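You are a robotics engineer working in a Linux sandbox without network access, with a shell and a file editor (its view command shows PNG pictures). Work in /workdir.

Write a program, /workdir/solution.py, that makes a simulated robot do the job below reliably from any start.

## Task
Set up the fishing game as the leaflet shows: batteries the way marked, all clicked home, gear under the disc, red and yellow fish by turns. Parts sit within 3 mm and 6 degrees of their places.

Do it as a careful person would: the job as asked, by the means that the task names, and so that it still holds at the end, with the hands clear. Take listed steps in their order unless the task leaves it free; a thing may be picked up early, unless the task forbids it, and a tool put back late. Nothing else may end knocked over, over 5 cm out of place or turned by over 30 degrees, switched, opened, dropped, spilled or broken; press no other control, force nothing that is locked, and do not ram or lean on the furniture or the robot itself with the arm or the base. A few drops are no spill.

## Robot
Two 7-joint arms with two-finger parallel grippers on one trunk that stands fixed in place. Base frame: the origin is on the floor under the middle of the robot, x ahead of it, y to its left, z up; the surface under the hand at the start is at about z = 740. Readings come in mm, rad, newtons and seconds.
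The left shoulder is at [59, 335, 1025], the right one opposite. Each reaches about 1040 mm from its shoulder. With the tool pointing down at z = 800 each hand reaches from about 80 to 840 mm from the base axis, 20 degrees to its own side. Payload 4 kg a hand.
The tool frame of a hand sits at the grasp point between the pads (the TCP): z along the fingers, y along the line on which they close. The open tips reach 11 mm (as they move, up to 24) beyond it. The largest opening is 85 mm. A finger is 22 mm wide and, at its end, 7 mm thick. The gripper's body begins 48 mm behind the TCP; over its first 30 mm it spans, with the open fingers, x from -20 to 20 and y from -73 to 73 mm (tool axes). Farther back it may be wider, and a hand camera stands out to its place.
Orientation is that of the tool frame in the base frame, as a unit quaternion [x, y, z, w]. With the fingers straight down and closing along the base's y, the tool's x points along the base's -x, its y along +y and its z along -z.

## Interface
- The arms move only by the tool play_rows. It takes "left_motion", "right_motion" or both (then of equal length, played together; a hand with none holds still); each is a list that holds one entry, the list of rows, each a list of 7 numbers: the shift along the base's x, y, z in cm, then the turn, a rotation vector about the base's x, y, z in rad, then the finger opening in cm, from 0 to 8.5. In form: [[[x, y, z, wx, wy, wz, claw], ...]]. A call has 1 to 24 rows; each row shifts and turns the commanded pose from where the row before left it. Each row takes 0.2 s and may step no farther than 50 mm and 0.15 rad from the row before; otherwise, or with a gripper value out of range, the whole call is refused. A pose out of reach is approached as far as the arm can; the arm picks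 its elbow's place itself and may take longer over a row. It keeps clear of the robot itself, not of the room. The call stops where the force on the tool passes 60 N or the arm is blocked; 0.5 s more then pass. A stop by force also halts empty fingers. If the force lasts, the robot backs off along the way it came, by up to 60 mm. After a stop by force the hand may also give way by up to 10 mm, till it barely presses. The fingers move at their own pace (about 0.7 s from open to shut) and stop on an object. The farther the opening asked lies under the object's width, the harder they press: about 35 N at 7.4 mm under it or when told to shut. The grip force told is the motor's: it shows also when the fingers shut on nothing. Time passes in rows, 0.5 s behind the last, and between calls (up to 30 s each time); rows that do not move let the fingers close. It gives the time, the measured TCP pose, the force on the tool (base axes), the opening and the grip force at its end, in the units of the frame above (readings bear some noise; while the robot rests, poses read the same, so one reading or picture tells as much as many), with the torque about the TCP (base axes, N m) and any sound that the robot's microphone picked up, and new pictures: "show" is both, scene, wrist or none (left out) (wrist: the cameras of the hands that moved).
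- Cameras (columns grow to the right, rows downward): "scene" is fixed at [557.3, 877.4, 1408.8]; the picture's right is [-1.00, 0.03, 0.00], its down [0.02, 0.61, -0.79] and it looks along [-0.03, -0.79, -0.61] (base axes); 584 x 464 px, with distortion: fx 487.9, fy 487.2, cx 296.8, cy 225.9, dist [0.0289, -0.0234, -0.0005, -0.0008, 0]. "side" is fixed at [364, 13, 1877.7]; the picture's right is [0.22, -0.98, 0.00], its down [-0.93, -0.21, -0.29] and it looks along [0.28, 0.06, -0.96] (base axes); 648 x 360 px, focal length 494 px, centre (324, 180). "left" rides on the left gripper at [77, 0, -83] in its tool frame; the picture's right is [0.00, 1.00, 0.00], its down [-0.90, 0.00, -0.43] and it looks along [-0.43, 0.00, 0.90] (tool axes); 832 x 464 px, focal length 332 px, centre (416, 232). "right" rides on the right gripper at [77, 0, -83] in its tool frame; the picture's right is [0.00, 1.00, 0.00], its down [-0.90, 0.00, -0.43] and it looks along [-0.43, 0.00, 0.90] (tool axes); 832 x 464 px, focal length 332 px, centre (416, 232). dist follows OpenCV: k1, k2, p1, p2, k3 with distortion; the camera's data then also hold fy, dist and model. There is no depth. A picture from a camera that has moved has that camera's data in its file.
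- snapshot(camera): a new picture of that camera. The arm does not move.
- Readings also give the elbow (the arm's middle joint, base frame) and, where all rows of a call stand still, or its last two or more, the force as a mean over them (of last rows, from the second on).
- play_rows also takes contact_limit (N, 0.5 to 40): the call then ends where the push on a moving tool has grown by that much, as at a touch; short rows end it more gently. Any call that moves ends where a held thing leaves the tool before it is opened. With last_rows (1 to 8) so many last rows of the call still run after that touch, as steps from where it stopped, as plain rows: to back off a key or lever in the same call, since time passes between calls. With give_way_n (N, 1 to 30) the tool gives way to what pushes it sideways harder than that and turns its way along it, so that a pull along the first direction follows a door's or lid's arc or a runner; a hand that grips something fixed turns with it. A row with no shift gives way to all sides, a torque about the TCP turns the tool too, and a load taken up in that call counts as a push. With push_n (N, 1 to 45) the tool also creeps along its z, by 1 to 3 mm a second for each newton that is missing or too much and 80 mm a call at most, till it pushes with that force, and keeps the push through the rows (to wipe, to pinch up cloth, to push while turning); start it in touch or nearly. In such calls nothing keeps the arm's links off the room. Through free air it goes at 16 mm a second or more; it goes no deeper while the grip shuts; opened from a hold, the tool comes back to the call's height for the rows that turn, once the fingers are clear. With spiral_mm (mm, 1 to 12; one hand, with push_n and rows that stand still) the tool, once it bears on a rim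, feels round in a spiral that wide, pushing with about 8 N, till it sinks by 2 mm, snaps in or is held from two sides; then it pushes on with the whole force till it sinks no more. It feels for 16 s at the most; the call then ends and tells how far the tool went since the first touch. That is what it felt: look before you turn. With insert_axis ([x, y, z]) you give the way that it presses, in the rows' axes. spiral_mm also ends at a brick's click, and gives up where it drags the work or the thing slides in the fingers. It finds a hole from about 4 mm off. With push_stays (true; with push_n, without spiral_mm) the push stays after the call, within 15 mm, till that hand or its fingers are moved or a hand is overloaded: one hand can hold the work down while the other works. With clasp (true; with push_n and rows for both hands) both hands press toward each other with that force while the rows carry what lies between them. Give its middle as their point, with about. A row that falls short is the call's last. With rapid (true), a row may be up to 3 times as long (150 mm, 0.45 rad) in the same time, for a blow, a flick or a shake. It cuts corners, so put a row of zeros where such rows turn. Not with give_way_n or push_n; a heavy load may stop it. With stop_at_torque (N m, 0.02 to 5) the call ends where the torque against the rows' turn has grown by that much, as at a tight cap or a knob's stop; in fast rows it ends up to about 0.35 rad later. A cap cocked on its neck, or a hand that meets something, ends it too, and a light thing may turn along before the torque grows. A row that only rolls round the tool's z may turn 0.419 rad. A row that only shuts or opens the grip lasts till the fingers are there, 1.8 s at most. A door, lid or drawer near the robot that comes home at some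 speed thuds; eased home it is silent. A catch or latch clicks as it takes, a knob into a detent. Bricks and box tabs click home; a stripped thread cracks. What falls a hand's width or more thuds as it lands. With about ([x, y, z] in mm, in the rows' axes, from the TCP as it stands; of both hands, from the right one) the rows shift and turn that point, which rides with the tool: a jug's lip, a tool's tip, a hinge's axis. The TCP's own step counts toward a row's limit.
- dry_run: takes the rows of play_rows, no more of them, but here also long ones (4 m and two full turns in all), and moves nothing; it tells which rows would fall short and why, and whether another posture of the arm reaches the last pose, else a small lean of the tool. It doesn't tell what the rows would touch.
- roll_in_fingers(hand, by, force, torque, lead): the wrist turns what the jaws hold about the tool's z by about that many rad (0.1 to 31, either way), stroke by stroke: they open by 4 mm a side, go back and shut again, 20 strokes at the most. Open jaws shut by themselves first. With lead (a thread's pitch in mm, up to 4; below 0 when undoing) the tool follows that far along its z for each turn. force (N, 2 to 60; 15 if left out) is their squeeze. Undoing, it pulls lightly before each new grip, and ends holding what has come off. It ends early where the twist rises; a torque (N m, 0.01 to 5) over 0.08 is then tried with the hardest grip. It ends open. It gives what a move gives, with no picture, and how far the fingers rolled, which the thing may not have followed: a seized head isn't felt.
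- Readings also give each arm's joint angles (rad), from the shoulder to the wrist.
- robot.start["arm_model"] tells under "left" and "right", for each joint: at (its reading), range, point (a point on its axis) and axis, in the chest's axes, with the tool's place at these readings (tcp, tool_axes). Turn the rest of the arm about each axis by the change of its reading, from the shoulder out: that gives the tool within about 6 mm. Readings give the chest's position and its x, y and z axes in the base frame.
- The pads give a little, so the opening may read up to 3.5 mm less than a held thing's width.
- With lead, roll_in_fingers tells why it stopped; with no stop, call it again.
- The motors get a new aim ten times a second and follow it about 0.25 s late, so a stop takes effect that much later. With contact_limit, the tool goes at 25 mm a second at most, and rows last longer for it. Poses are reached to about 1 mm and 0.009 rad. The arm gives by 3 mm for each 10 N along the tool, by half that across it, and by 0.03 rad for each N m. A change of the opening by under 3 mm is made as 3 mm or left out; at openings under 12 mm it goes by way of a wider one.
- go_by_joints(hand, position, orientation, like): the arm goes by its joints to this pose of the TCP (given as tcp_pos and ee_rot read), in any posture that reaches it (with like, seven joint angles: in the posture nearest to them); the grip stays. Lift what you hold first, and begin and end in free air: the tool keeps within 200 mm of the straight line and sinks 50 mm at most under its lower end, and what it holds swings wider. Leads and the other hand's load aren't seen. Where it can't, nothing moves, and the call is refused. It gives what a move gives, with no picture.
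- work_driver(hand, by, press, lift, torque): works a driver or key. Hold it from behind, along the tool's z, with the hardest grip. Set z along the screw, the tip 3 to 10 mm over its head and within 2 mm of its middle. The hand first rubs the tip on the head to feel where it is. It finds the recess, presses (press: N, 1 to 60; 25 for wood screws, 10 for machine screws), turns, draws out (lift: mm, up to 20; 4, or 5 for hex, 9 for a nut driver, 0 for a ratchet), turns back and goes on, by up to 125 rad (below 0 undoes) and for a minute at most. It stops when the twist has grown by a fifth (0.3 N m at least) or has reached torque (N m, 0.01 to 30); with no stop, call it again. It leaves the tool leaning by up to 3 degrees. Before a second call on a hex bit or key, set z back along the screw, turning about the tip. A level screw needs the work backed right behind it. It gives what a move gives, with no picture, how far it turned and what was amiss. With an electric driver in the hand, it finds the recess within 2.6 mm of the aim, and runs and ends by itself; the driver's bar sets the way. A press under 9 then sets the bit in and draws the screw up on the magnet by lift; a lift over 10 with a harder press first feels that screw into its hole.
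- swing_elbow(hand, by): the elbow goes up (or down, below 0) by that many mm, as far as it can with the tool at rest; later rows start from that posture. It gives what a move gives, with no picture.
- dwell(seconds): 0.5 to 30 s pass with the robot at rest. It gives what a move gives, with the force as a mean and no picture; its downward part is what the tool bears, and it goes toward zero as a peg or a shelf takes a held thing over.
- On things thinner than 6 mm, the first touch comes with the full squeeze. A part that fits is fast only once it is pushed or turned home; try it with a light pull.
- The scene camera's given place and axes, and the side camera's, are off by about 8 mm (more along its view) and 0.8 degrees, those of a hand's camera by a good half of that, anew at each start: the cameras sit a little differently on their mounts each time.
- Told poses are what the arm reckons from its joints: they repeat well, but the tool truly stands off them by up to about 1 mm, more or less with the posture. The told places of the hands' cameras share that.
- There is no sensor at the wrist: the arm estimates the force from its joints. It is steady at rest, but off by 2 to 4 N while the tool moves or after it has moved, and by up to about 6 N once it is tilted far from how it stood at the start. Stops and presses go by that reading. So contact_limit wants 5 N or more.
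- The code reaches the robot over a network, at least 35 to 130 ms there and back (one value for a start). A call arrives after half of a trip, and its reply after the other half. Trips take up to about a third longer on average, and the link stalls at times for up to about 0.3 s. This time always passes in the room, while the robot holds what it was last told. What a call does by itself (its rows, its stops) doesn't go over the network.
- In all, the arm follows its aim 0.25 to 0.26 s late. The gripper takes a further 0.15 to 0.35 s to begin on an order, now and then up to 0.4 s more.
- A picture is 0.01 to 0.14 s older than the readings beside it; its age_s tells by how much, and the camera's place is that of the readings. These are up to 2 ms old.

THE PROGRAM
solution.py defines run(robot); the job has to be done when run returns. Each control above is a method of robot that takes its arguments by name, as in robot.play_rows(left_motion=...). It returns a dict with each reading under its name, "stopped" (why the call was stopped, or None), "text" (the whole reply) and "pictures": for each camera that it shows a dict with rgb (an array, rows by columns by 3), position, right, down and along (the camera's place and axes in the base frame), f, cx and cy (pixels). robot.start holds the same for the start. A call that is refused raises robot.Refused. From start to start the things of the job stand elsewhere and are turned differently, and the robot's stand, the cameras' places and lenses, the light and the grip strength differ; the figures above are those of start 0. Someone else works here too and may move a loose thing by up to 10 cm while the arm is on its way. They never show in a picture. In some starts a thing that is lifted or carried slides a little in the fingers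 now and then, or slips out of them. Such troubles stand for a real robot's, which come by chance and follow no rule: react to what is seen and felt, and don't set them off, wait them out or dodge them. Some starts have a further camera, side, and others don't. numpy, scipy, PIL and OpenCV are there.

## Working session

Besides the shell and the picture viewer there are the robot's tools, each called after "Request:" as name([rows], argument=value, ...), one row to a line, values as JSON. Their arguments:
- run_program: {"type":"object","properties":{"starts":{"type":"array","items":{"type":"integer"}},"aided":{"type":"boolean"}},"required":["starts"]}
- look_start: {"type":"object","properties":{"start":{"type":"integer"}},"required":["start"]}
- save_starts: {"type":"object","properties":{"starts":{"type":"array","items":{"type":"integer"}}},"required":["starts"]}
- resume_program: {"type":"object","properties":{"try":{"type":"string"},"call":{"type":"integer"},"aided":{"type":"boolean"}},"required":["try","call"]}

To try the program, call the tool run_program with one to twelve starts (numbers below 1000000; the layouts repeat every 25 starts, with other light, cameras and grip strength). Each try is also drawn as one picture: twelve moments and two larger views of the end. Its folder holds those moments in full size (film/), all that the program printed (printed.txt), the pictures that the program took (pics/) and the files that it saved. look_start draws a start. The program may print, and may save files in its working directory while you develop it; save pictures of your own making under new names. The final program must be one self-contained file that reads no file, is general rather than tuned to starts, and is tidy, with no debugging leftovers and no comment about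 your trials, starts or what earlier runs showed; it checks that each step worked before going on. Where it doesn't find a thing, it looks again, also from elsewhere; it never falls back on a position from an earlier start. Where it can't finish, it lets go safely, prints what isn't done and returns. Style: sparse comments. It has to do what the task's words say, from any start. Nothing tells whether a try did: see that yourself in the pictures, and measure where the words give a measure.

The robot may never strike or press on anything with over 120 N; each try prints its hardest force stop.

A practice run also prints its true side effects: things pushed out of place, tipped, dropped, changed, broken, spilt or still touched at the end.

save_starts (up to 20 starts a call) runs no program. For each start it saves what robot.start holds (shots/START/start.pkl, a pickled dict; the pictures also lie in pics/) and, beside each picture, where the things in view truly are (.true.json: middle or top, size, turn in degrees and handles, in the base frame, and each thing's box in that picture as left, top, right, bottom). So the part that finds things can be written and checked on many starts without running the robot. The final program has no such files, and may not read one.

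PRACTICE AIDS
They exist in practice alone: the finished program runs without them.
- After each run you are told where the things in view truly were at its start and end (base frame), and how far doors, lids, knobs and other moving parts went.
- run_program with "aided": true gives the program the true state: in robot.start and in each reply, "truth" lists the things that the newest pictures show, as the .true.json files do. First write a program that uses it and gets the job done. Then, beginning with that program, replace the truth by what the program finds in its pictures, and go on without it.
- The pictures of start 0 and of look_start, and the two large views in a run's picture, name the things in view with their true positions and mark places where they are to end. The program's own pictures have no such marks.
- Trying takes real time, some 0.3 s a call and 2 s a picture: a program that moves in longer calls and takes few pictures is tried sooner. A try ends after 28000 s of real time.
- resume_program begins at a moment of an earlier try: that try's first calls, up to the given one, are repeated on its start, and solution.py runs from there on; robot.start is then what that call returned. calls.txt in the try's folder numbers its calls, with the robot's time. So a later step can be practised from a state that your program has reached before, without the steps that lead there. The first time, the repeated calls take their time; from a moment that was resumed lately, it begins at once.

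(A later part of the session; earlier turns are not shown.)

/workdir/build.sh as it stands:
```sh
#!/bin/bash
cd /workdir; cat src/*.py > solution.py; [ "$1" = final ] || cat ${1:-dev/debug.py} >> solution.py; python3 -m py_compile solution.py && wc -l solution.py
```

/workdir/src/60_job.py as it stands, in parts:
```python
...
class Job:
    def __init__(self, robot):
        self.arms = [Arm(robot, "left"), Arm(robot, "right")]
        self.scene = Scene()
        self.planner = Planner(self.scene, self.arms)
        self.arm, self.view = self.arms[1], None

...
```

```bash
cd /workdir && cat src/40_arm.py src/50_plan.py; cat dev/debug.py dev/sum.py
```

```text
# ---------------------------------------------------------------- arms

UPPER_ARM, FOREARM, HAND = 420.8, 314.3, 309.5


class Trouble(Exception):
    """A step did not go as planned."""


class Missing(Exception):
    """The job cannot go on."""


class Arm:
    def __init__(self, robot, name):
        self.robot, self.name = robot, name
        self.side = 1 if name == "left" else -1
        start = robot.start
        self.shoulder = np.add(start["chest position"], [59, 335 * self.side, 0])
        self.clicked = False
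        self.read(start)
        self.aim = self.pose
        self.opening = min(self.width, 85)
        self.camera = Camera()
        self.home = pointing_down((350, 500 * self.side, 1000), 90 * self.side)

    def read(self, reply):
        def value(key):
            return np.array(reply[f"{self.name}_{key}"], float)
        self.pose = frame(value("tcp_pos"), Rotation.from_quat(value("ee_rot")).as_matrix())
        self.force, self.width = value("contact_force"), float(value("width"))
        self.joints, self.elbow = np.degrees(value("joint angles")), value("elbow")
        self.clicked |= any(line.startswith("heard") and ("snap" in line or "click" in line)
                            for line in reply.get("text", "").split("\n"))
        self.reply = reply

    def picture(self):
        return self.camera, self.reply["pictures"][self.name]["rgb"], self.pose, self.width

    def posture(self, pose):
        """Stretch, the three wrist angles and the elbow's place, with the elbow at its highest."""
        line = pose[:3, 3] - HAND * pose[:3, 2] - self.shoulder
        stretch = norm(line)
        along = min((UPPER_ARM ** 2 - FOREARM ** 2 + stretch ** 2) / (2 * stretch), UPPER_ARM)
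        hinge = unit(np.cross(Z, line))
        elbow = along * unit(line) + np.sqrt(UPPER_ARM ** 2 - along ** 2) * np.cross(unit(line), hinge)
        forearm = unit(line - elbow)
        bend = unit(np.cross(forearm, pose[:3, 2]))
        return (stretch, angle_about(hinge, bend, forearm), angle_between(forearm, pose[:3, 2]),
                angle_about(bend, -pose[:3, 1], pose[:3, 2]), self.shoulder + elbow)

    def strain(self, pose):
        """0 for an easy pose, more near the joints' ends, infinite beyond them."""
        stretch, twist, bend, roll, _ = self.posture(pose)
        near = np.array([(stretch - 685) / 40, (300 - stretch) / 45, (abs(twist) - 45) / 35,
                         (bend - 95) / 17, (32 - bend) / 20, (abs(roll) - 140) / 25])
        return np.inf if near.max() > 1 else float((np.maximum(near, 0) ** 2).sum())

    def eased(self, pose):
        """The pose, leaning just enough for the wrist to be within reach."""
        axis = unit(np.cross(pose[:3, 3] - self.shoulder, Z))
        for _ in range(40):
            stretch, _, bend, _, _ = self.posture(pose)
            if stretch < 726 and bend < 113:
                break
            pose = turned_about(pose, axis, pose[:3, 3])
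        return pose

    def split(self, pose):
        """The tool's lean, the wrist's bearing from the shoulder and the tool's yaw against it."""
        lean = swing(-Z, pose[:3, 2])
        bearing = heading(pose[:3, 3] - HAND * pose[:3, 2] - self.shoulder)
        return lean, bearing, wrap(heading(turn(-lean) @ pose[:3, 0]) - bearing)

    def path(self, goals, step=40):
        """Poses, one a row, through the goals; the wrist turns the way that its last joint allows."""
        poses, start = [], self.aim
        lean, bearing, yaw = self.split(start)
        joint = -self.side * (self.joints[6] + self.joints[4] * np.cos(np.radians(self.joints[5])))
        yaw = bearing + joint + wrap(yaw - joint)
        for goal in goals:
            new_lean, bearing, new_yaw = self.split(goal)
            if norm(turn_of(goal[:3, :3] @ start[:3, :3].T)) < 10 and norm(goal[:2, 3] - start[:2, 3]) < 30:
                new_yaw = yaw + wrap(bearing + new_yaw - yaw)
            else:
                roll = -self.posture(goal)[3]
                new_yaw = bearing + roll + wrap(new_yaw - roll)
            shift = goal[:3, 3] - start[:3, 3]
            rows = int(max(norm(shift) / step, np.hypot(new_yaw - yaw, norm(new_lean - lean)) / 7.5)) + 1
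            for part in np.arange(1, rows + 1) / rows:
                upright = pointing_down(start[:3, 3] + part * shift, yaw + part * (new_yaw - yaw) + 180)
                poses.append(turned_about(upright, lean + part * (new_lean - lean), upright[:3, 3]))
            start, lean, yaw = goal, new_lean, new_yaw
        return poses

    def play(self, poses, show="none", **options):
        """Plays the poses as rows and tells whether they all ran."""
        for first in range(0, len(poses), 24):
            rows = []
            for pose in poses[first:first + 24]:
                spin = np.radians(turn_of(pose[:3, :3] @ self.aim[:3, :3].T))
                row = [*(pose[:3, 3] - self.aim[:3, 3]) / 10, *spin, self.opening / 10]
                rows.append([round(float(value), 5) for value in row])
                self.aim = pose
            last = first + 24 >= len(poses)
            self.read(self.robot.play_rows(**{f"{self.name}_motion": [rows]}, show=show if last else "none", **options))
            if self.reply["stopped"] or "out of reach" in self.reply["text"]:
                self.aim = self.pose
                return False
        return True

    def move(self, *goals, step=40, rest=0, **options):
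        poses = self.path(goals, step)
        done = self.play(poses + poses[-1:] * rest, **options)
        if done and norm(self.force) < 6:
            lag = self.pose[:3, 3] - self.aim[:3, 3]
            spin = turn_of(self.pose[:3, :3] @ self.aim[:3, :3].T)
            share = 1 if norm(lag) > 2 or norm(spin) > 1.2 else 0.3
            self.aim = frame(self.aim[:3, 3] + share * lag, turn(share * spin) @ self.aim[:3, :3])
        return done

    def set_fingers(self, opening, **options):
        self.opening = float(np.clip(opening, 0, 85))
        return self.play([self.aim] * 3, **options)

    def raise_elbow(self):
        if norm(self.elbow - self.posture(self.pose)[4]) > 110:
            self.read(self.robot.swing_elbow(hand=self.name, by=200))


# ---------------------------------------------------------------- planning

HOVER = 55
PITCHES = (0, 10, -10, 20, -20, 30, -30, 40, 50, 60)


@dataclass(eq=False)
class Seat:
    """Where a part goes. It enters from depth above; free is the cost of any other turn about its z."""
    kind: Kind
    carrier: Thing
    place: np.ndarray
    depth: float = 0
    free: float = 0
    clicks: bool = False
    release: float = 0
    part: Thing = None
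    home: bool = False

    @property
    def pose(self):
        return self.carrier.pose @ self.place if self.carrier else self.place

    def goals(self, hold):
        """Cost and pose of each way to let go of a part that has the pose hold in the hand."""
        spins = [(0, spin) for spin in range(0, 360, self.kind.period)]
        level = 90 - heading(hold[1])
        if abs(self.place[2, 2]) < 0.5:
            spins = [(0, level), (0, level + 180)] if self.kind.round else spins
        elif self.free < np.inf:
            spins += [(self.free, level + spin) for spin in range(0, 360, 20)]
        pose = shifted(self.pose, self.release * Z)
        return [(cost, pose @ flat(0, 0, 0, spin)) for cost, spin in spins]


@dataclass
class Plan:
    cost: float = np.inf
    arm: Arm = None
    thing: Thing = None
    hold: np.ndarray = None
    width: float = 0
    seat: Seat = None
    goal: np.ndarray = None


def cheapest(plans):
    return min(plans, key=lambda plan: plan.cost, default=Plan())


def gape(width):
    return min(round(width + 13), 85)


def grasps(thing):
    """Cost, the thing's pose in the hand and the width of each way to take hold of it."""
    up = thing.pose[2, :3]
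    for point, directions, width, depth, cost in thing.kind.grips:
        start = heading(up) if abs(up[2]) < 0.97 else 0
        for across in directions or [np.r_[polar(1, start + angle), 0] for angle in range(0, 360, 15)]:
            roll = abs(across @ up)
            for pitch in PITCHES if roll < 0.55 else ():
                along = turn(across * pitch) @ unit(across * (across @ up) - up)
                axes = np.column_stack([np.cross(across, along), across, along])
                tool = frame(point - axes @ (np.clip(-pitch / 6, -4, 4), 0, tip_reach(width) - depth), axes)
                lowest = ((apply(tool, fingers(width)[0]) - point) @ up).min()
                yield (cost + 5 * roll + abs(pitch) / 40 + (pitch / 40) ** 2,
                       inverse(shifted(tool, -up * (lowest + depth))), width)


def fits_hand(kind, hold, width):
    x, y, z = apply(hold, kind.skin[::3]).T
    squeezed = (abs(x) < 11.5) & (z < tip_reach(width) - 3) & (abs(y) > width / 2 + 1.5)
    return not (squeezed | (abs(x) < 26) & (z < -44) | (z < -72)).any()


class Planner:
    def __init__(self, scene, arms):
        self.scene, self.arms = scene, arms
        self.failed = []

    def cost(self, arm, tool, opening, relief, load=np.zeros((0, 3))):
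        """What it costs the arm to come down to a pose and to leave it upward."""
        cost = arm.strain(tool)
        if cost == np.inf or any(norm(other.home[:2, 3] - tool[:2, 3]) < 270 for other in self.arms if other is not arm):
            return np.inf
        tips, wrist = apply(tool, np.vstack(fingers(opening))), apply(tool, WRIST)
        if relief.overlap(tips, 2) > 0 or relief.overlap(wrist, 8) > -4 or wrist[:, 1].min() < min(-660, tool[1, 3] - 80):
            return np.inf
        cost += sum(price for points, margin, price in
                    ((tips, 5, 1), (tips, 10, 0.2), (wrist, 14, 1.5), (wrist, 20, 0.5), (wrist, 30, 0.2))
                    if relief.overlap(points, margin) > 0)
        cost += sum(3 for other, pose in self.failed if other is arm and norm(pose[:2, 3] - tool[:2, 3]) < 15
                    and norm(turn_of(pose[:3, :3] @ tool[:3, :3].T)) < 25)
        rise = max(relief.overlap(np.vstack([tips, wrist, apply(tool, load)]), 20) + 10, HOVER)
        return cost + 0.5 * arm.strain(shifted(tool, rise * Z))

    def placing(self, arm, thing, hold, width, seat, relief, limit=np.inf):
        best = Plan(limit)
        load = apply(hold, thing.kind.hull)
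        for cost, goal in seat.goals(hold):
            tool = goal @ inverse(hold)
            cost += norm(turn_of(tool[:3, :3] @ hold[:3, :3] @ thing.pose[:3, :3].T)) / 900
            if seat.kind is DISC and seat.carrier:
                cost += max(-tool[:3, 0] @ seat.carrier.pose[:3, 0], 0) * 2
            if cost < best.cost and tool[2, 2] < -0.35:
                cost += self.cost(arm, tool, round(width + 4), relief, load)
                best = cheapest([best, Plan(cost, arm, thing, hold, width, seat, goal)])
        return best if best.arm else Plan()

    def transfer(self, thing, seats, relief):
        """The cheapest way to take the thing to one of the seats, which come with a cost."""
        picks = []
        for cost, hold, width in grasps(thing):
            tool = thing.pose @ inverse(hold)
            for arm in self.arms:
                way = norm(tool[:2, 3] - arm.pose[:2, 3]) + 2 * norm(turn_of(tool[:3, :3] @ arm.pose[:3, :3].T))
                picks.append((cost + min(way / 100, 0.4) + way / 5000, arm, hold, width, tool))
        best = Plan()
        for cost, arm, hold, width, tool in sorted(picks, key=first):
            if cost < best.cost:
                cost += self.cost(arm, tool, gape(width), relief, apply(hold, thing.kind.hull))
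            if cost < best.cost and fits_hand(thing.kind, hold, width):
                for extra, seat in seats:
                    plan = self.placing(arm, thing, hold, width, seat, relief, best.cost - cost - extra)
                    plan.cost += cost + extra
                    best = cheapest([best, plan])
        return best

    def spots(self, thing, rest, relief):
        """A few seats on the bare table, within easy reach and well away from other things."""
        places = box(380, 720, -400, 400, TABLE, TABLE, 15)
        room = int(thing.kind.radius) + 12
        costs = (np.where(relief.heights(places, room) > TABLE, np.inf, 0)
                 + (relief.heights(places, room + 24) > TABLE) + 2 * (relief.heights(places, 120) > TABLE + 90)
                 + norm(places - (520, 0, TABLE)) / 300 + norm(places - thing.middle) / 1000)
        seats = []
        while len(seats) < (4 if thing.kind.round and abs(rest[2, 2]) > 0.9 else 24) and costs.min() < np.inf:
            place = places[costs.argmin()]
            for yaw in range(0, 360, 360 if thing.kind.round and abs(rest[2, 2]) > 0.9 else 45):
                seats.append((costs.min(), Seat(thing.kind, None, thing.kind.resting(turn(Z * yaw) @ rest, place, TABLE))))
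            costs[norm(places - place) < 130] = np.inf
        return seats

    def choose(self, things, seat):
        """A plan that takes one of the things to the seat, or first to a better spot on the table."""
        reliefs = {thing: self.scene.relief(thing) for thing in things}
        best = cheapest(self.transfer(thing, [(0, seat)], reliefs[thing]) for thing in things)
        for thing, relief in reliefs.items():
            for rank, rest in enumerate(thing.kind.rests):
                if best.cost > 6 + 8 * rank:
                    spots = [(cost + 3 + min(self.transfer(Thing(thing.kind, spot.pose), [(0, seat)], relief).cost,
                                             20 + 10 * rank), spot) for cost, spot in self.spots(thing, rest, relief)]
                    best = cheapest([best, self.transfer(thing, sorted(spots, key=first), relief)])
        return best




import pickle, time, traceback
_run = run
def run(robot):
    np.set_printoptions(precision=1, suppress=True, linewidth=250)
    LOG = []; out = open('out.txt', 'w'); S = dict(t=0, job=None, truth=None); CALLS = []
    NAMES = {'fishing game base': BASE, 'drive gear': GEAR, 'pond disc': DISC, 'red toy fish': RED_FISH, 'yellow toy fish': YELLOW_FISH, 'toy fishing rod': ROD, 'round battery': BATTERY, 'battery cover': COVER, 'hub cap': CAP, 'parts holder': HOLDER}
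    def P(*a): print(f"{S['t']:.0f}s p{len(LOG) - 1} c{len(CALLS)}", *a, file=out, flush=True)
    def pp(T): return f"{T[:3, 3]} yaw {wrap(heading(T[:3, 1]) - 90):.0f} tilt {angle_between(T[:3, 2], Z * np.sign(T[2, 2] + .3)):.0f}"
    def tr(th):
        c = [t for t in S['truth'] or [] if NAMES.get(t['name']) is th.kind]
        if not c: return ''
        t = min(c, key=lambda t: norm(t['centre'] - th.middle)); return f"TRUE d{th.middle - t['centre']} yaw {t['yaw']} tilt {t['tilt']}"
    def pack(r):
        d = {k: v for k, v in r.items() if k not in ('pictures', 'arm_model')}
        d['text'] = '\n'.join(l for l in r.get('text', '').split('\n') if 'heard' in l or 'reach' in l)
        d['pictures'] = {}
        for n in ('left', 'right'):
            if n in r.get('pictures', {}):
                d['pictures'][n] = len(LOG); S['truth'] = r.get('truth')
                LOG.append(dict(tag=f"{r['time_s']:.0f}s", arm=n, png=cv2.imencode('.png', r['pictures'][n]['rgb'])[1], tool=frame(r[n + '_tcp_pos'], Rotation.from_quat(r[n + '_ee_rot']).as_matrix()), w=r[n + '_width'], truth=r.get('truth')))
        return d
    class R:
        start = robot.start; Refused = robot.Refused
        def __getattr__(s, name):
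            def f(**k):
                r = getattr(robot, name)(**k); S['t'] = r['time_s']; CALLS.append((name, k, pack(r)))
                if name != 'play_rows': P(name, k)
                if CALLS[-1][2]['text']: P('   TEXT', CALLS[-1][2]['text'][:260])
                if r['stopped'] and 'as was asked' not in r['stopped']: P('   STOP', r['stopped'][:200])
                return r
            return f
    START = pack(robot.start)
    def hook(cls, name, after):
        f = getattr(cls, name)
        def g(s, *a, **k):
            t = time.process_time()
            try: r = f(s, *a, **k)
            except Trouble as e:
                if not hasattr(e, 'told'): e.told = 1; P('TROUBLE in', name, e, pp(s.arm.pose), 'w', s.arm.width)
                raise
            after(s, r, time.process_time() - t, *a); return r
        setattr(cls, name, g)
    hook(Planner, 'choose', lambda s, r, t, *a: P('  plan', a[1].kind.name, f'{r.cost:.1f} ({t:.1f}s)', *([r.arm.name, 'w', r.width, pp(r.thing.pose @ inverse(r.hold)), '->', 'seat' if r.seat.carrier else 'TABLE', pp(r.goal @ inverse(r.hold)), '| thing', pp(r.thing.pose), tr(r.thing)] if r.arm else [pp(x.pose) for x in a[0]])))
    hook(Job, 'take', lambda s, r, t, *a: P(' took w', s.arm.width, 'pre', round(s.pre, 2)))
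    hook(Job, 'see_held', lambda s, r, t, *a: P('   held', getattr(s.scene.held, 'slide', ''), getattr(s.scene.held, 'tight', ''), pp(s.scene.held.pose), tr(s.scene.held)))
    hook(Job, 'line_up', lambda s, r, t, *a: P('  lined', f'{r.cost:.1f}', np.round(getattr(s.scene.base, 'match', 0), 2).tolist(), pp(s.scene.base.pose), tr(s.scene.base)))
    hook(Job, 'put', lambda s, r, t, *a: P(' put', a[0].thing.kind.name, f"short {getattr(s, 'short', 0):.1f}", tr(a[0].thing)))
    hook(Job, 'press', lambda s, r, t, *a: P(' press', r, f"short {getattr(s, 'short', 0):.1f}", tr(a[0].part)))
    hook(Job, 'in_place', lambda s, r, t, *a: P(' in_place', r, getattr(a[0].part, 'off', ''), pp(a[0].part.pose)))
    hook(Job, 'calibrate_arm', lambda s, r, t, *a: P('calibrated', s.arm.name, s.arm.camera.mount[:3, 3]))
    for n in ('approach', 'fill', 'recover'): hook(Job, n, lambda *a: None)
    hook(Job, 'fit_part', lambda s, r, t, *a: P('DONE', a[0].kind.name, f'cpu {t:.0f}'))
    notice = Scene.notice
    def noticed(s, view):
        before = list(s.things); notice(s, view)
        m = [f"-{t.kind.name}{t.middle.round()}" for t in before if t not in s.things] + [f"+{t.kind.name}{t.middle.round()}t{angle_between(t.pose[:3, 2], Z):.0f}" for t in s.things if t not in before]
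        if m: P('   scene', *m)
        for l in LOG:
            if np.allclose(l['tool'], view.tool) and 'things' not in l: l['things'] = [(t.kind.name, t.pose) for t in s.things]; l['mount'] = view.camera.mount; l['gain'] = view.camera.gain
    Scene.notice = noticed
    try: _run(R())
    except Exception: P(traceback.format_exc()); print('CRASH', traceback.format_exc()[-300:])
    finally:
        P('END'); pickle.dump(LOG, open('log.pkl', 'wb')); pickle.dump((START, CALLS), open('calls.pkl', 'wb'))
# short summary of runs: troubles, and (aided) last true poses against the goal
exec(open('dev/off.py').read())
for run in sorted(g[5:] for a in sys.argv[1:] for g in glob.glob(f'runs/{a}')):
    O=open(f'runs/{run}/out.txt').read().split('\n')
    print(run,O[-2],'done',sum(' DONE ' in x for x in O),'TABLE',sum('TABLE' in x for x in O),'shorts',[x.split('short ')[1].split()[0] for x in O if ' put ' in x and ' short ' in x and abs(float(x.split('short ')[1].split()[0]))>1.5],'lined',sum(' lined ' in x for x in O),'press',sum(' press ' in x for x in O))
    for x in [x for x in O if 'TROUBLE' in x or 'STOP' in x or 'Error' in x or 'in_place' in x and '(None' not in x or 'out of reach' in x and not x.endswith('row 1')][:6]: print('    ',x[:150])
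```

```bash
cd /workdir && sed -i 's/        self.arm, self.view = self.arms\[1\], None/        self.arm, self.view, self.seats = self.arms[1], None, []/' src/60_job.py && ./build.sh && cat dev/ed.py dev/off.py dev/inhand.py dev/see.py; python -m pyflakes solution.py 2>&1 | head; du -sh runs; df -h . | tail -1
```

```text
1591 solution.py
def sub(f,*pairs):
    f=__import__('glob').glob(f'src/{f}*')[0];s=open(f).read()
    for p in pairs:
        if len(p)==3:
            a=s.index(p[0]);b=s.index(p[1],a) if p[1] else len(s);s=s[:a]+p[2]+s[b:]
        else:
            assert s.count(p[0])==1,(s.count(p[0]),p[0]);s=s.replace(*p)
    open(f,'w').write(s)
import sys,pickle,glob,time
sys.path.insert(0,'.')
for f in sorted(glob.glob('src/*.py')): exec(compile(open(f).read(),f,'exec'))
np.set_printoptions(precision=2,suppress=True,linewidth=200)
PAL=np.array([[90,90,90],[40,90,150],[255,255,255],[0,0,0],[0,0,255],[200,100,255],[0,230,255],[0,200,0],[200,200,0],[255,60,0],[128,0,128],[160,160,160]],np.uint8)
def load(run):
    return pickle.load(open(f'runs/{run}/log.pkl','rb'))
def mk(l,cams):
    rgb=cv2.imdecode(l['png'],1);v=View(cams[l['arm']],rgb,l['tool'],l['w']);v.raw=rgb;v.l=l;return v
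NAMES={'fishing game base':BASE,'drive gear':GEAR,'pond disc':DISC,'red toy fish':RED_FISH,'yellow toy fish':YELLOW_FISH,'toy fishing rod':ROD,'round battery':BATTERY,'battery cover':COVER,'hub cap':CAP,'parts holder':HOLDER}
def true_pose(t):
    k=NAMES[t['name']];P=flat(*t['centre'][:2],t['foot_top_z'][0],t['yaw'])
    if k is BASE: P=P@flat(-42,0,0)
    if k is ROD: P=P@flat(0,2.5,0)
    if k is BATTERY: P=flat(*t['centre'],t['yaw'])@frame((-1,0,0),ON_SIDE)
    return k,P
def overlay(v,items,sc=2,crop=None,reach=3):
    im=cv2.resize(v.raw,None,fx=sc,fy=sc,interpolation=cv2.INTER_CUBIC)[...,::-1].copy()
    for pieces,pose,*c in items:
        clear=c[0] if c else v.clear
        for p,t in pieces:
            if t==ANY: cv2.polylines(im,[cv2.convexHull(np.round(np.clip((v.project(apply(pose,p))+.5)*sc-.5,-9000,9000)).astype(np.int32))],True,(255,0,255),1)
        for uv,col in((v.outline(pieces,pose,clear)[1],(0,255,0)),(v.edges(pieces,pose,clear,reach)[1],(255,255,255))):
            for p in np.round((uv+.5)*sc-.5).astype(int):
                if 0<=p[0]<im.shape[1] and 0<=p[1]<im.shape[0]: im[p[1],p[0]]=col
    if crop is not None: im=cv2.getRectSubPix(im,(int(crop[2]*sc),int(crop[3]*sc)),(float(crop[0]*sc),float(crop[1]*sc)))
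    return im
def sheet(ims,c=None,out='tmp/a.png'):
    h,w=max(i.shape[0] for i in ims),max(i.shape[1] for i in ims);c=c or max(1,min(len(ims),1750//w))
    ims=[cv2.copyMakeBorder(i,0,h-i.shape[0],0,w-i.shape[1],0) for i in ims]
    while len(ims)%c: ims.append(ims[0]*0)
    cv2.imwrite(out,np.vstack([np.hstack(ims[i:i+c]) for i in range(0,len(ims),c)]))
def cams_for(s):
    cams={}
    for n,(m,g) in pickle.load(open('tmp/cams.pkl','rb'))[s].items(): cams[n]=Camera();cams[n].mount=m
    return cams
def err(th,truth):
    c=[true_pose(t)[1] for t in truth if NAMES.get(t['name']) is th.kind]
    if not c: return None
    P=min(c,key=lambda P:norm(apply(P,th.kind.middle)-th.middle))
    return th.middle-apply(P,th.kind.middle),angle_between(P[:3,2],th.pose[:3,2]),wrap(angle_about(P[:3,0],th.pose[:3,0],P[:3,2]),th.kind.period)
BYNAME={k.name:k for k in KINDS+[BASE,LEAFLET]}
def vw(L,i):
    l=L[i];m=next(x for x in L if x['arm']==l['arm'] and 'mount' in x);c=Camera();c.mount,c.gain=l.get('mount',m['mount']),m['gain']
    return mk(l,{l['arm']:c})
def tone_im(v):
    im=np.full(SHAPE+(3,),90,np.uint8)
    for b in range(9): im[v.tones>>b&1>0]=PAL[b+1]
    im[(v.tones&RED>0)&(v.tones&PINK>0)]=(255,0,255);im[~v.clear]//=2;return im
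# prints only holds in which the part moved in the hand
exec(open('dev/off.py').read())
for run in sorted(g[5:] for a in sys.argv[1:] for g in glob.glob(f'runs/{a}')):
    L=load(run);last=None;H=[];li=-9
    for i,l in enumerate(L):
        for t in l['truth'] or []:
            p=apply(inverse(l['tool']),t['centre']);k=NAMES.get(t['name'])
            if k and abs(p[0])<25 and abs(p[1])<6 and p[2]<(45 if k is not ROD else 85) and k.grips and min(abs(l['w']-g[2]) for g in k.grips)<2.5:
                if t['name']!=last or i!=li+1: H.append([])
                last=t['name'];li=i;H[-1].append((k.name,i,p,t['tilt'],angle_between(l['tool'][:3,2],-Z),l['w']))
    for h in H:
        if max(norm(x[2]-h[0][2]) for x in h)>2 or h[0][4]<1 and max(abs(x[3]-x[4]) for x in h)>2:
            print(run,*h[0][:2],*[f"{x[2].round().astype(int)}t{x[3]:.0f}/{x[4]:.0f}w{x[5]}" for x in h[:7]])
# see.py run scale crop|- mode(o=overlay,t=tones,r=raw) idx...   (run may be repeated as run:idx)
exec(open('dev/off.py').read())
run,sc,crop,mode=sys.argv[1],float(sys.argv[2]),sys.argv[3],sys.argv[4];crop=[0,0,832,464] if crop=='-' else list(map(int,crop.split(',')))
ims=[];L=load(run)
for a in sys.argv[5:]:
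    if ':' in a: run,a=a.split(':');L=load(run)
    i=int(a);v=vw(L,i)
    for m in mode:
        if m=='o':
            im=overlay(v,[([p for p in BYNAME[n].pieces],P) for n,P in v.l.get('things',[]) if n!='leaflet' and apply(inverse(v.pose),P[:3,3])[2]>20 and abs(v.project(P[:3,3])-CENTRE).max()<900],sc)
        else: im=cv2.resize(tone_im(v) if m=='t' else v.raw[...,::-1],None,fx=sc,fy=sc,interpolation=cv2.INTER_AREA if sc<1 else cv2.INTER_CUBIC)
        x0,y0,x1,y1=[int(c*sc) for c in crop];im=im[y0:y1,x0:x1].copy();cv2.putText(im,f"{run[4:]} {i}",(5,15),0,.5,(0,0,255),1);ims.append(im)
sheet(ims)
python3.13: No module named pyflakes
2.0G	runs
/dev/vda        252G  3.5G   78G   5% /
```

Request:
run_program(starts=[107], aided=true)

```text
start 107: the program ran to its end; ended at 1196 s after 299 calls; force stops 0; side effects: none; picture: runs/013_start107/film.png
truly, at the start (base frame, mm): fishing game base middle [632.0, 19.0, 776.0], turned 90.0 degrees; drive gear middle [540.0, -332.0, 745.0], turned 146.0 degrees; pond disc middle [498.0, 322.0, 760.0], turned -103.0 degrees; red toy fish middle [753.0, 235.0, 760.0], turned 51.0 degrees; yellow toy fish middle [675.0, 190.0, 760.0], turned 93.0 degrees; red toy fish middle [771.0, 387.0, 760.0], turned 57.0 degrees; yellow toy fish middle [530.0, 502.0, 760.0], turned -172.0 degrees; red toy fish middle [576.0, 525.0, 760.0], turned 96.0 degrees; yellow toy fish middle [572.0, 458.0, 760.0], turned 93.0 degrees; toy fishing rod middle [695.0, -203.0, 820.0], turned -111.0 degrees; toy fishing rod middle [674.0, -255.0, 820.0], turned -111.0 degrees; round battery middle [488.0, 28.0, 753.0], turned 159.0 degrees; round battery middle [639.0, -398.0, 753.0], turned 53.0 degrees; battery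 cover middle [429.0, -69.0, 758.0], turned -50.0 degrees; hub cap middle [460.0, -168.0, 749.0], turned 113.0 degrees; parts holder middle [637.0, -210.0, 760.0], turned -111.0 degrees
truly, at the end (base frame, mm): fishing game base middle [632.0, 19.0, 776.0], turned 90.0 degrees; drive gear middle [633.0, 35.0, 765.0], turned 0.0 degrees; pond disc middle [632.0, -23.0, 783.0], turned -89.0 degrees; red toy fish middle [587.0, -51.0, 795.0], turned 85.0 degrees; yellow toy fish middle [585.0, 4.0, 795.0], turned 90.0 degrees; red toy fish middle [680.0, -48.0, 795.0], turned 91.0 degrees; yellow toy fish middle [678.0, 6.0, 795.0], turned 111.0 degrees; red toy fish middle [630.0, 31.0, 795.0], turned 91.0 degrees; yellow toy fish middle [634.0, -78.0, 795.0], turned 89.0 degrees; toy fishing rod middle [570.0, 123.0, 830.0], turned 91.0 degrees; toy fishing rod middle [571.0, -132.0, 748.0], turned 93.0 degrees; round battery middle [617.0, 109.0, 773.0], turned 91.0 degrees; round battery middle [647.0, 109.0, 773.0], turned 90.0 degrees; battery cover middle [632.0, 109.0, 786.0], turned -89.0 degrees; hub cap middle [632.0, -23.0, 814.0], turned 115.0 degrees
Trying again: the red fish is not in the hand.
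Trying again: the rod is not in the hand.
Trying again: no hand can take the rod.
Trying again: no hand can take the rod.
Trying again: no hand can take the rod.
Trying again: no hand can take the rod.
Stopped: the rod could not be fitted. Not fitted: rod.
```

```bash
cd /workdir && python dev/sum.py '013*'; grep -n -B6 -A8 'not in the hand' runs/013_start107/out.txt | cut -c1-260; python dev/inhand.py '013*'
```

```text
013_start107 1196s p146 c299 END done 13 TABLE 0 shorts ['-1.6'] lined 13 press 4
     348s p55 c134    STOP stopped in row 12 (left hand): the held thing left the tool; the commanded pose is now the measured one
     348s p55 c134 TROUBLE in line_up the red fish is not in the hand [602.3 296.1 840.4] yaw 79 tilt 0 w 12.9
     569s p95 c228    STOP stopped in row 15 (right hand): the held thing left the tool; the commanded pose is now the measured one
     569s p95 c228 TROUBLE in line_up the rod is not in the hand [ 636.1 -115.7 1048.1] yaw 179 tilt 3 w 0.0
     760s p113 c259 TROUBLE in approach no hand can take the rod [ 572.2 -133.1  890.2] yaw -138 tilt 0 w 15.0
     914s p124 c273 TROUBLE in approach no hand can take the rod [ 571.7 -131.6  890.5] yaw -163 tilt 0 w 15.0
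73-326s p51 c126 DONE hub cap cpu 3
74-326s p51 c126   plan red fish 0.5 (0.6s) left w 24 [576.3 525.4 782.1] yaw 82 tilt 0 -> seat [632.8  30.1 817. ] yaw 75 tilt 0 | thing [576.3 525.4 740. ] yaw 97 tilt 0 TRUE d[0.3 0.4 0. ] yaw 96.0 tilt 0
75-336s p52 c128   plan red fish 0.1 (0.1s) left w 24 [576.8 524.7 782. ] yaw 83 tilt 0 -> seat [632.8  30.1 817. ] yaw 75 tilt 0 | thing [576.8 524.7 740. ] yaw 98 tilt 0 TRUE d[ 0.8 -0.3 -0. ] yaw 96.0 tilt 0
76-343s p54 c132    held 0.78 [-0.1 -0.   0.1 -0.  -0.1 -0. ] [576.3 524.8 739.9] yaw 98 tilt 0 TRUE d[ 0.3 -0.2 -0.1] yaw 96.0 tilt 0
77-345s p54 c133  took w 24.1 pre 0.93
78-348s p55 c134    STOP stopped in row 12 (left hand): the held thing left the tool; the commanded pose is now the measured one
79:348s p55 c134 TROUBLE in line_up the red fish is not in the hand [602.3 296.1 840.4] yaw 79 tilt 0 w 12.9
80-351s p56 c135    scene +red fish[597. 344. 760.]t0
81-351s p56 c135   plan red fish 0.4 (0.5s) left w 24 [597.4 344.3 782. ] yaw 83 tilt 0 -> seat [632.8  30.1 817. ] yaw 75 tilt 0 | thing [597.4 344.4 740. ] yaw 98 tilt 0 TRUE d[ 0.4  0.4 -0. ] yaw 92.0 tilt 0
82-354s p57 c136   plan red fish 0.0 (0.1s) left w 24 [597.3 344.1 782. ] yaw 82 tilt 0 -> seat [632.8  30.1 817. ] yaw 75 tilt 0 | thing [597.3 344.1 740. ] yaw 97 tilt 0 TRUE d[ 0.3  0.1 -0. ] yaw 92.0 tilt 0
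83-362s p59 c140    held 0.84 [-0.1  0.1  0.   0.   0.1 -0. ] [597.  344.2 739.9] yaw 94 tilt 0 TRUE d[ 0.   0.2 -0.1] yaw 92.0 tilt 0
84-364s p59 c141  took w 24.1 pre 0.96
85-368s p60 c142    held 0.84 [ 0.  -0.   0.   0.   0.1 -0. ] [632.4  29.  839.5] yaw 91 tilt 0 TRUE d[ 0.4  0.1 -0.5] yaw 89.0 tilt 0
86-371s p61 c144    held 0.73 [-0.2  0.   0.1 -0.  -0.1  0. ] [632.   30.7 803.5] yaw 91 tilt 0 TRUE d[ 0.1 -0.4 -0.5] yaw 89.0 tilt 0
87-371s p61 c144   lined 0.0 [108.0, 0.96] [632.2 -22.7 739.5] yaw 90 tilt 0 TRUE d[0.1 0.3 0. ] yaw 90.0 tilt 0
--
141-544s p92 c220   plan rod 1.0 (1.6s) right w 5.4 [ 677.6 -256.6  889.4] yaw -118 tilt 10 -> seat [567.9 122.4 899.4] yaw 90 tilt 10 | thing [ 677.5 -256.8  750. ] yaw -118 tilt 0 TRUE d[ 3.5 -1.8 -0. ] yaw -111.0 tilt 0
142-556s p93 c222   plan rod 0.6 (0.3s) right w 5.4 [ 677.1 -256.8  889.4] yaw -118 tilt 10 -> seat [567.9 122.4 899.4] yaw 75 tilt 10 | thing [ 677.1 -256.9  749.9] yaw -103 tilt 0 TRUE d[ 3.  -1.9 -0.1] yaw -111.0 tilt 0
143-563s p95 c226    held 0.9 [-0.   0.1 -0.   0.2  0.1 -0.1] [ 676.6 -256.6  749.9] yaw -101 tilt 0 TRUE d[ 1.8 -1.9 -0.1] yaw -112.0 tilt 0
144-565s p95 c227  took w 5.1 pre 0.96
145-569s p95 c228    TEXT heard: thud
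146-569s p95 c228    STOP stopped in row 15 (right hand): the held thing left the tool; the commanded pose is now the measured one
147:569s p95 c228 TROUBLE in line_up the rod is not in the hand [ 636.1 -115.7 1048.1] yaw 179 tilt 3 w 0.0
148-571s p96 c229    scene +rod[ 675. -255.  820.]t0 +rod[ 572. -133.  746.]t90
149-571s p96 c229   plan rod 1.0 (1.9s) right w 5.4 [ 675.4 -255.3  889.4] yaw -111 tilt 10 -> seat [568.9 122.6 899.5] yaw 90 tilt 10 | thing [ 675.4 -255.5  750. ] yaw -111 tilt 0 TRUE d[-19.6 -52.5  -0. ] yaw -111.0 tilt 0
150-578s p97 c230    scene -rod[ 675. -255.  820.]
151-578s p97 c230   plan rod 1.3 (1.0s) right w 5.4 [ 697.9 -204.8  889.5] yaw -62 tilt 10 -> seat [568.8 122.8 899.5] yaw 150 tilt 10 | thing [ 697.9 -204.6  750. ] yaw -122 tilt 0 TRUE d[ 2.9 -1.6  0. ] yaw -111.0 tilt 0
152-582s p98 c231   plan rod 1.2 (0.8s) right w 5.4 [ 697.6 -204.5  889.5] yaw -54 tilt 10 -> seat [568.8 122.8 899.5] yaw 150 tilt 10 | thing [ 697.4 -204.4  750. ] yaw -114 tilt 0 TRUE d[ 2.5 -1.4  0. ] yaw -111.0 tilt 0
153-590s p100 c235    held 0.81 [-0.5 -0.2 -0.  -0.2  0.  -0.1] [ 697.7 -204.9  749.9] yaw -106 tilt 0 TRUE d[ 2.5 -2.1 -0.1] yaw -111.0 tilt 0
154-591s p100 c236  took w 5.1 pre 0.94
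155-598s p101 c238    held 0.63 [-1.8 -0.2  0.1 -0.3 -0.7 -0.2] [566.8 123.6 832.2] yaw 85 tilt 1 TRUE d[-3.1  0.7  0.2] yaw 85.0 tilt 0
```

View /workdir/runs/013_start107/film.png

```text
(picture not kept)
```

```bash
cd /workdir && sed -n '156,185p' runs/013_start107/out.txt | cut -c1-260; python dev/see.py 013_start107 1 - o 96 105 108 110
```

```text
602s p102 c240    held 0.69 [ 1.6 -0.1 -0.   0.3  0.5  0.2] [570.9 121.8 804.2] yaw 89 tilt 1 TRUE d[-2.   0.5  0.2] yaw 91.0 tilt 1
602s p102 c240   lined 0.3 [167.0, 0.91] [633.3 -23.  740.1] yaw 90 tilt 0 TRUE d[ 1.  -0.   0.6] yaw 90.0 tilt 0
613s p103 c245  put rod short -0.2 TRUE d[-1.5 -0.6  0.1] yaw 91.0 tilt 0
613s p103 c245  in_place True (None, True, np.float64(0.9)) [568.5 122.4 760.1] yaw 90 tilt 0
613s p103 c245 DONE rod cpu 10
613s p103 c245   plan rod inf (10.1s) [ 640.8 -129.3  745.9] yaw -177 tilt 90
628s p104 c246   plan rod inf (10.3s) [ 640.6 -128.5  745.9] yaw -177 tilt 90
641s p105 c247   plan rod inf (10.1s) [ 641.  -128.9  745.9] yaw -177 tilt 90
656s p106 c249 swing_elbow {'hand': 'right', 'by': 200}
656s p106 c249    TEXT right hand out of reach, approached as far as the arm can: row 1
656s p106 c249   plan rod inf (10.1s) [ 641.2 -128.7  745.9] yaw -176 tilt 90
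669s p107 c250   plan rod inf (10.1s) [ 640.9 -128.8  745.9] yaw -177 tilt 90
687s p108 c252   plan rod inf (10.5s) [ 641.3 -128.2  745.9] yaw -176 tilt 90
700s p109 c253   plan rod inf (9.9s) [ 641.2 -128.2  745.9] yaw -176 tilt 90
716s p110 c255 swing_elbow {'hand': 'right', 'by': 200}
716s p110 c255    TEXT right hand out of reach, approached as far as the arm can: row 1
716s p110 c255   plan rod inf (10.0s) [ 640.8 -128.6  745.9] yaw -176 tilt 90
733s p111 c257   plan rod inf (10.2s) [ 641.  -128.9  745.9] yaw -177 tilt 90
746s p112 c258   plan rod inf (10.4s) [ 640.8 -128.7  745.9] yaw -176 tilt 90
760s p113 c259 TROUBLE in approach no hand can take the rod [ 572.2 -133.1  890.2] yaw -138 tilt 0 w 15.0
762s p114 c260   plan rod inf (9.7s) [ 640.9 -128.2  745.9] yaw -176 tilt 90
777s p115 c261   plan rod inf (10.2s) [ 641.6 -128.2  745.9] yaw -176 tilt 90
792s p116 c262   plan rod inf (10.9s) [ 641.3 -128.8  745.9] yaw -177 tilt 90
809s p117 c263   plan rod inf (10.5s) [ 641.5 -128.5  745.9] yaw -176 tilt 90
824s p118 c264   plan rod inf (8.8s) [ 641.4 -128.5  745.9] yaw -177 tilt 90
836s p119 c265   plan rod inf (10.2s) [ 641.4 -128.7  745.9] yaw -176 tilt 90
850s p120 c266   plan rod inf (10.2s) [ 641.4 -128.6  745.9] yaw -176 tilt 90
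864s p121 c267   plan rod inf (10.1s) [ 641.2 -128.5  745.9] yaw -176 tilt 90
883s p122 c270 swing_elbow {'hand': 'right', 'by': 200}
883s p122 c270    TEXT right hand out of reach, approached as far as the arm can: row 1
```

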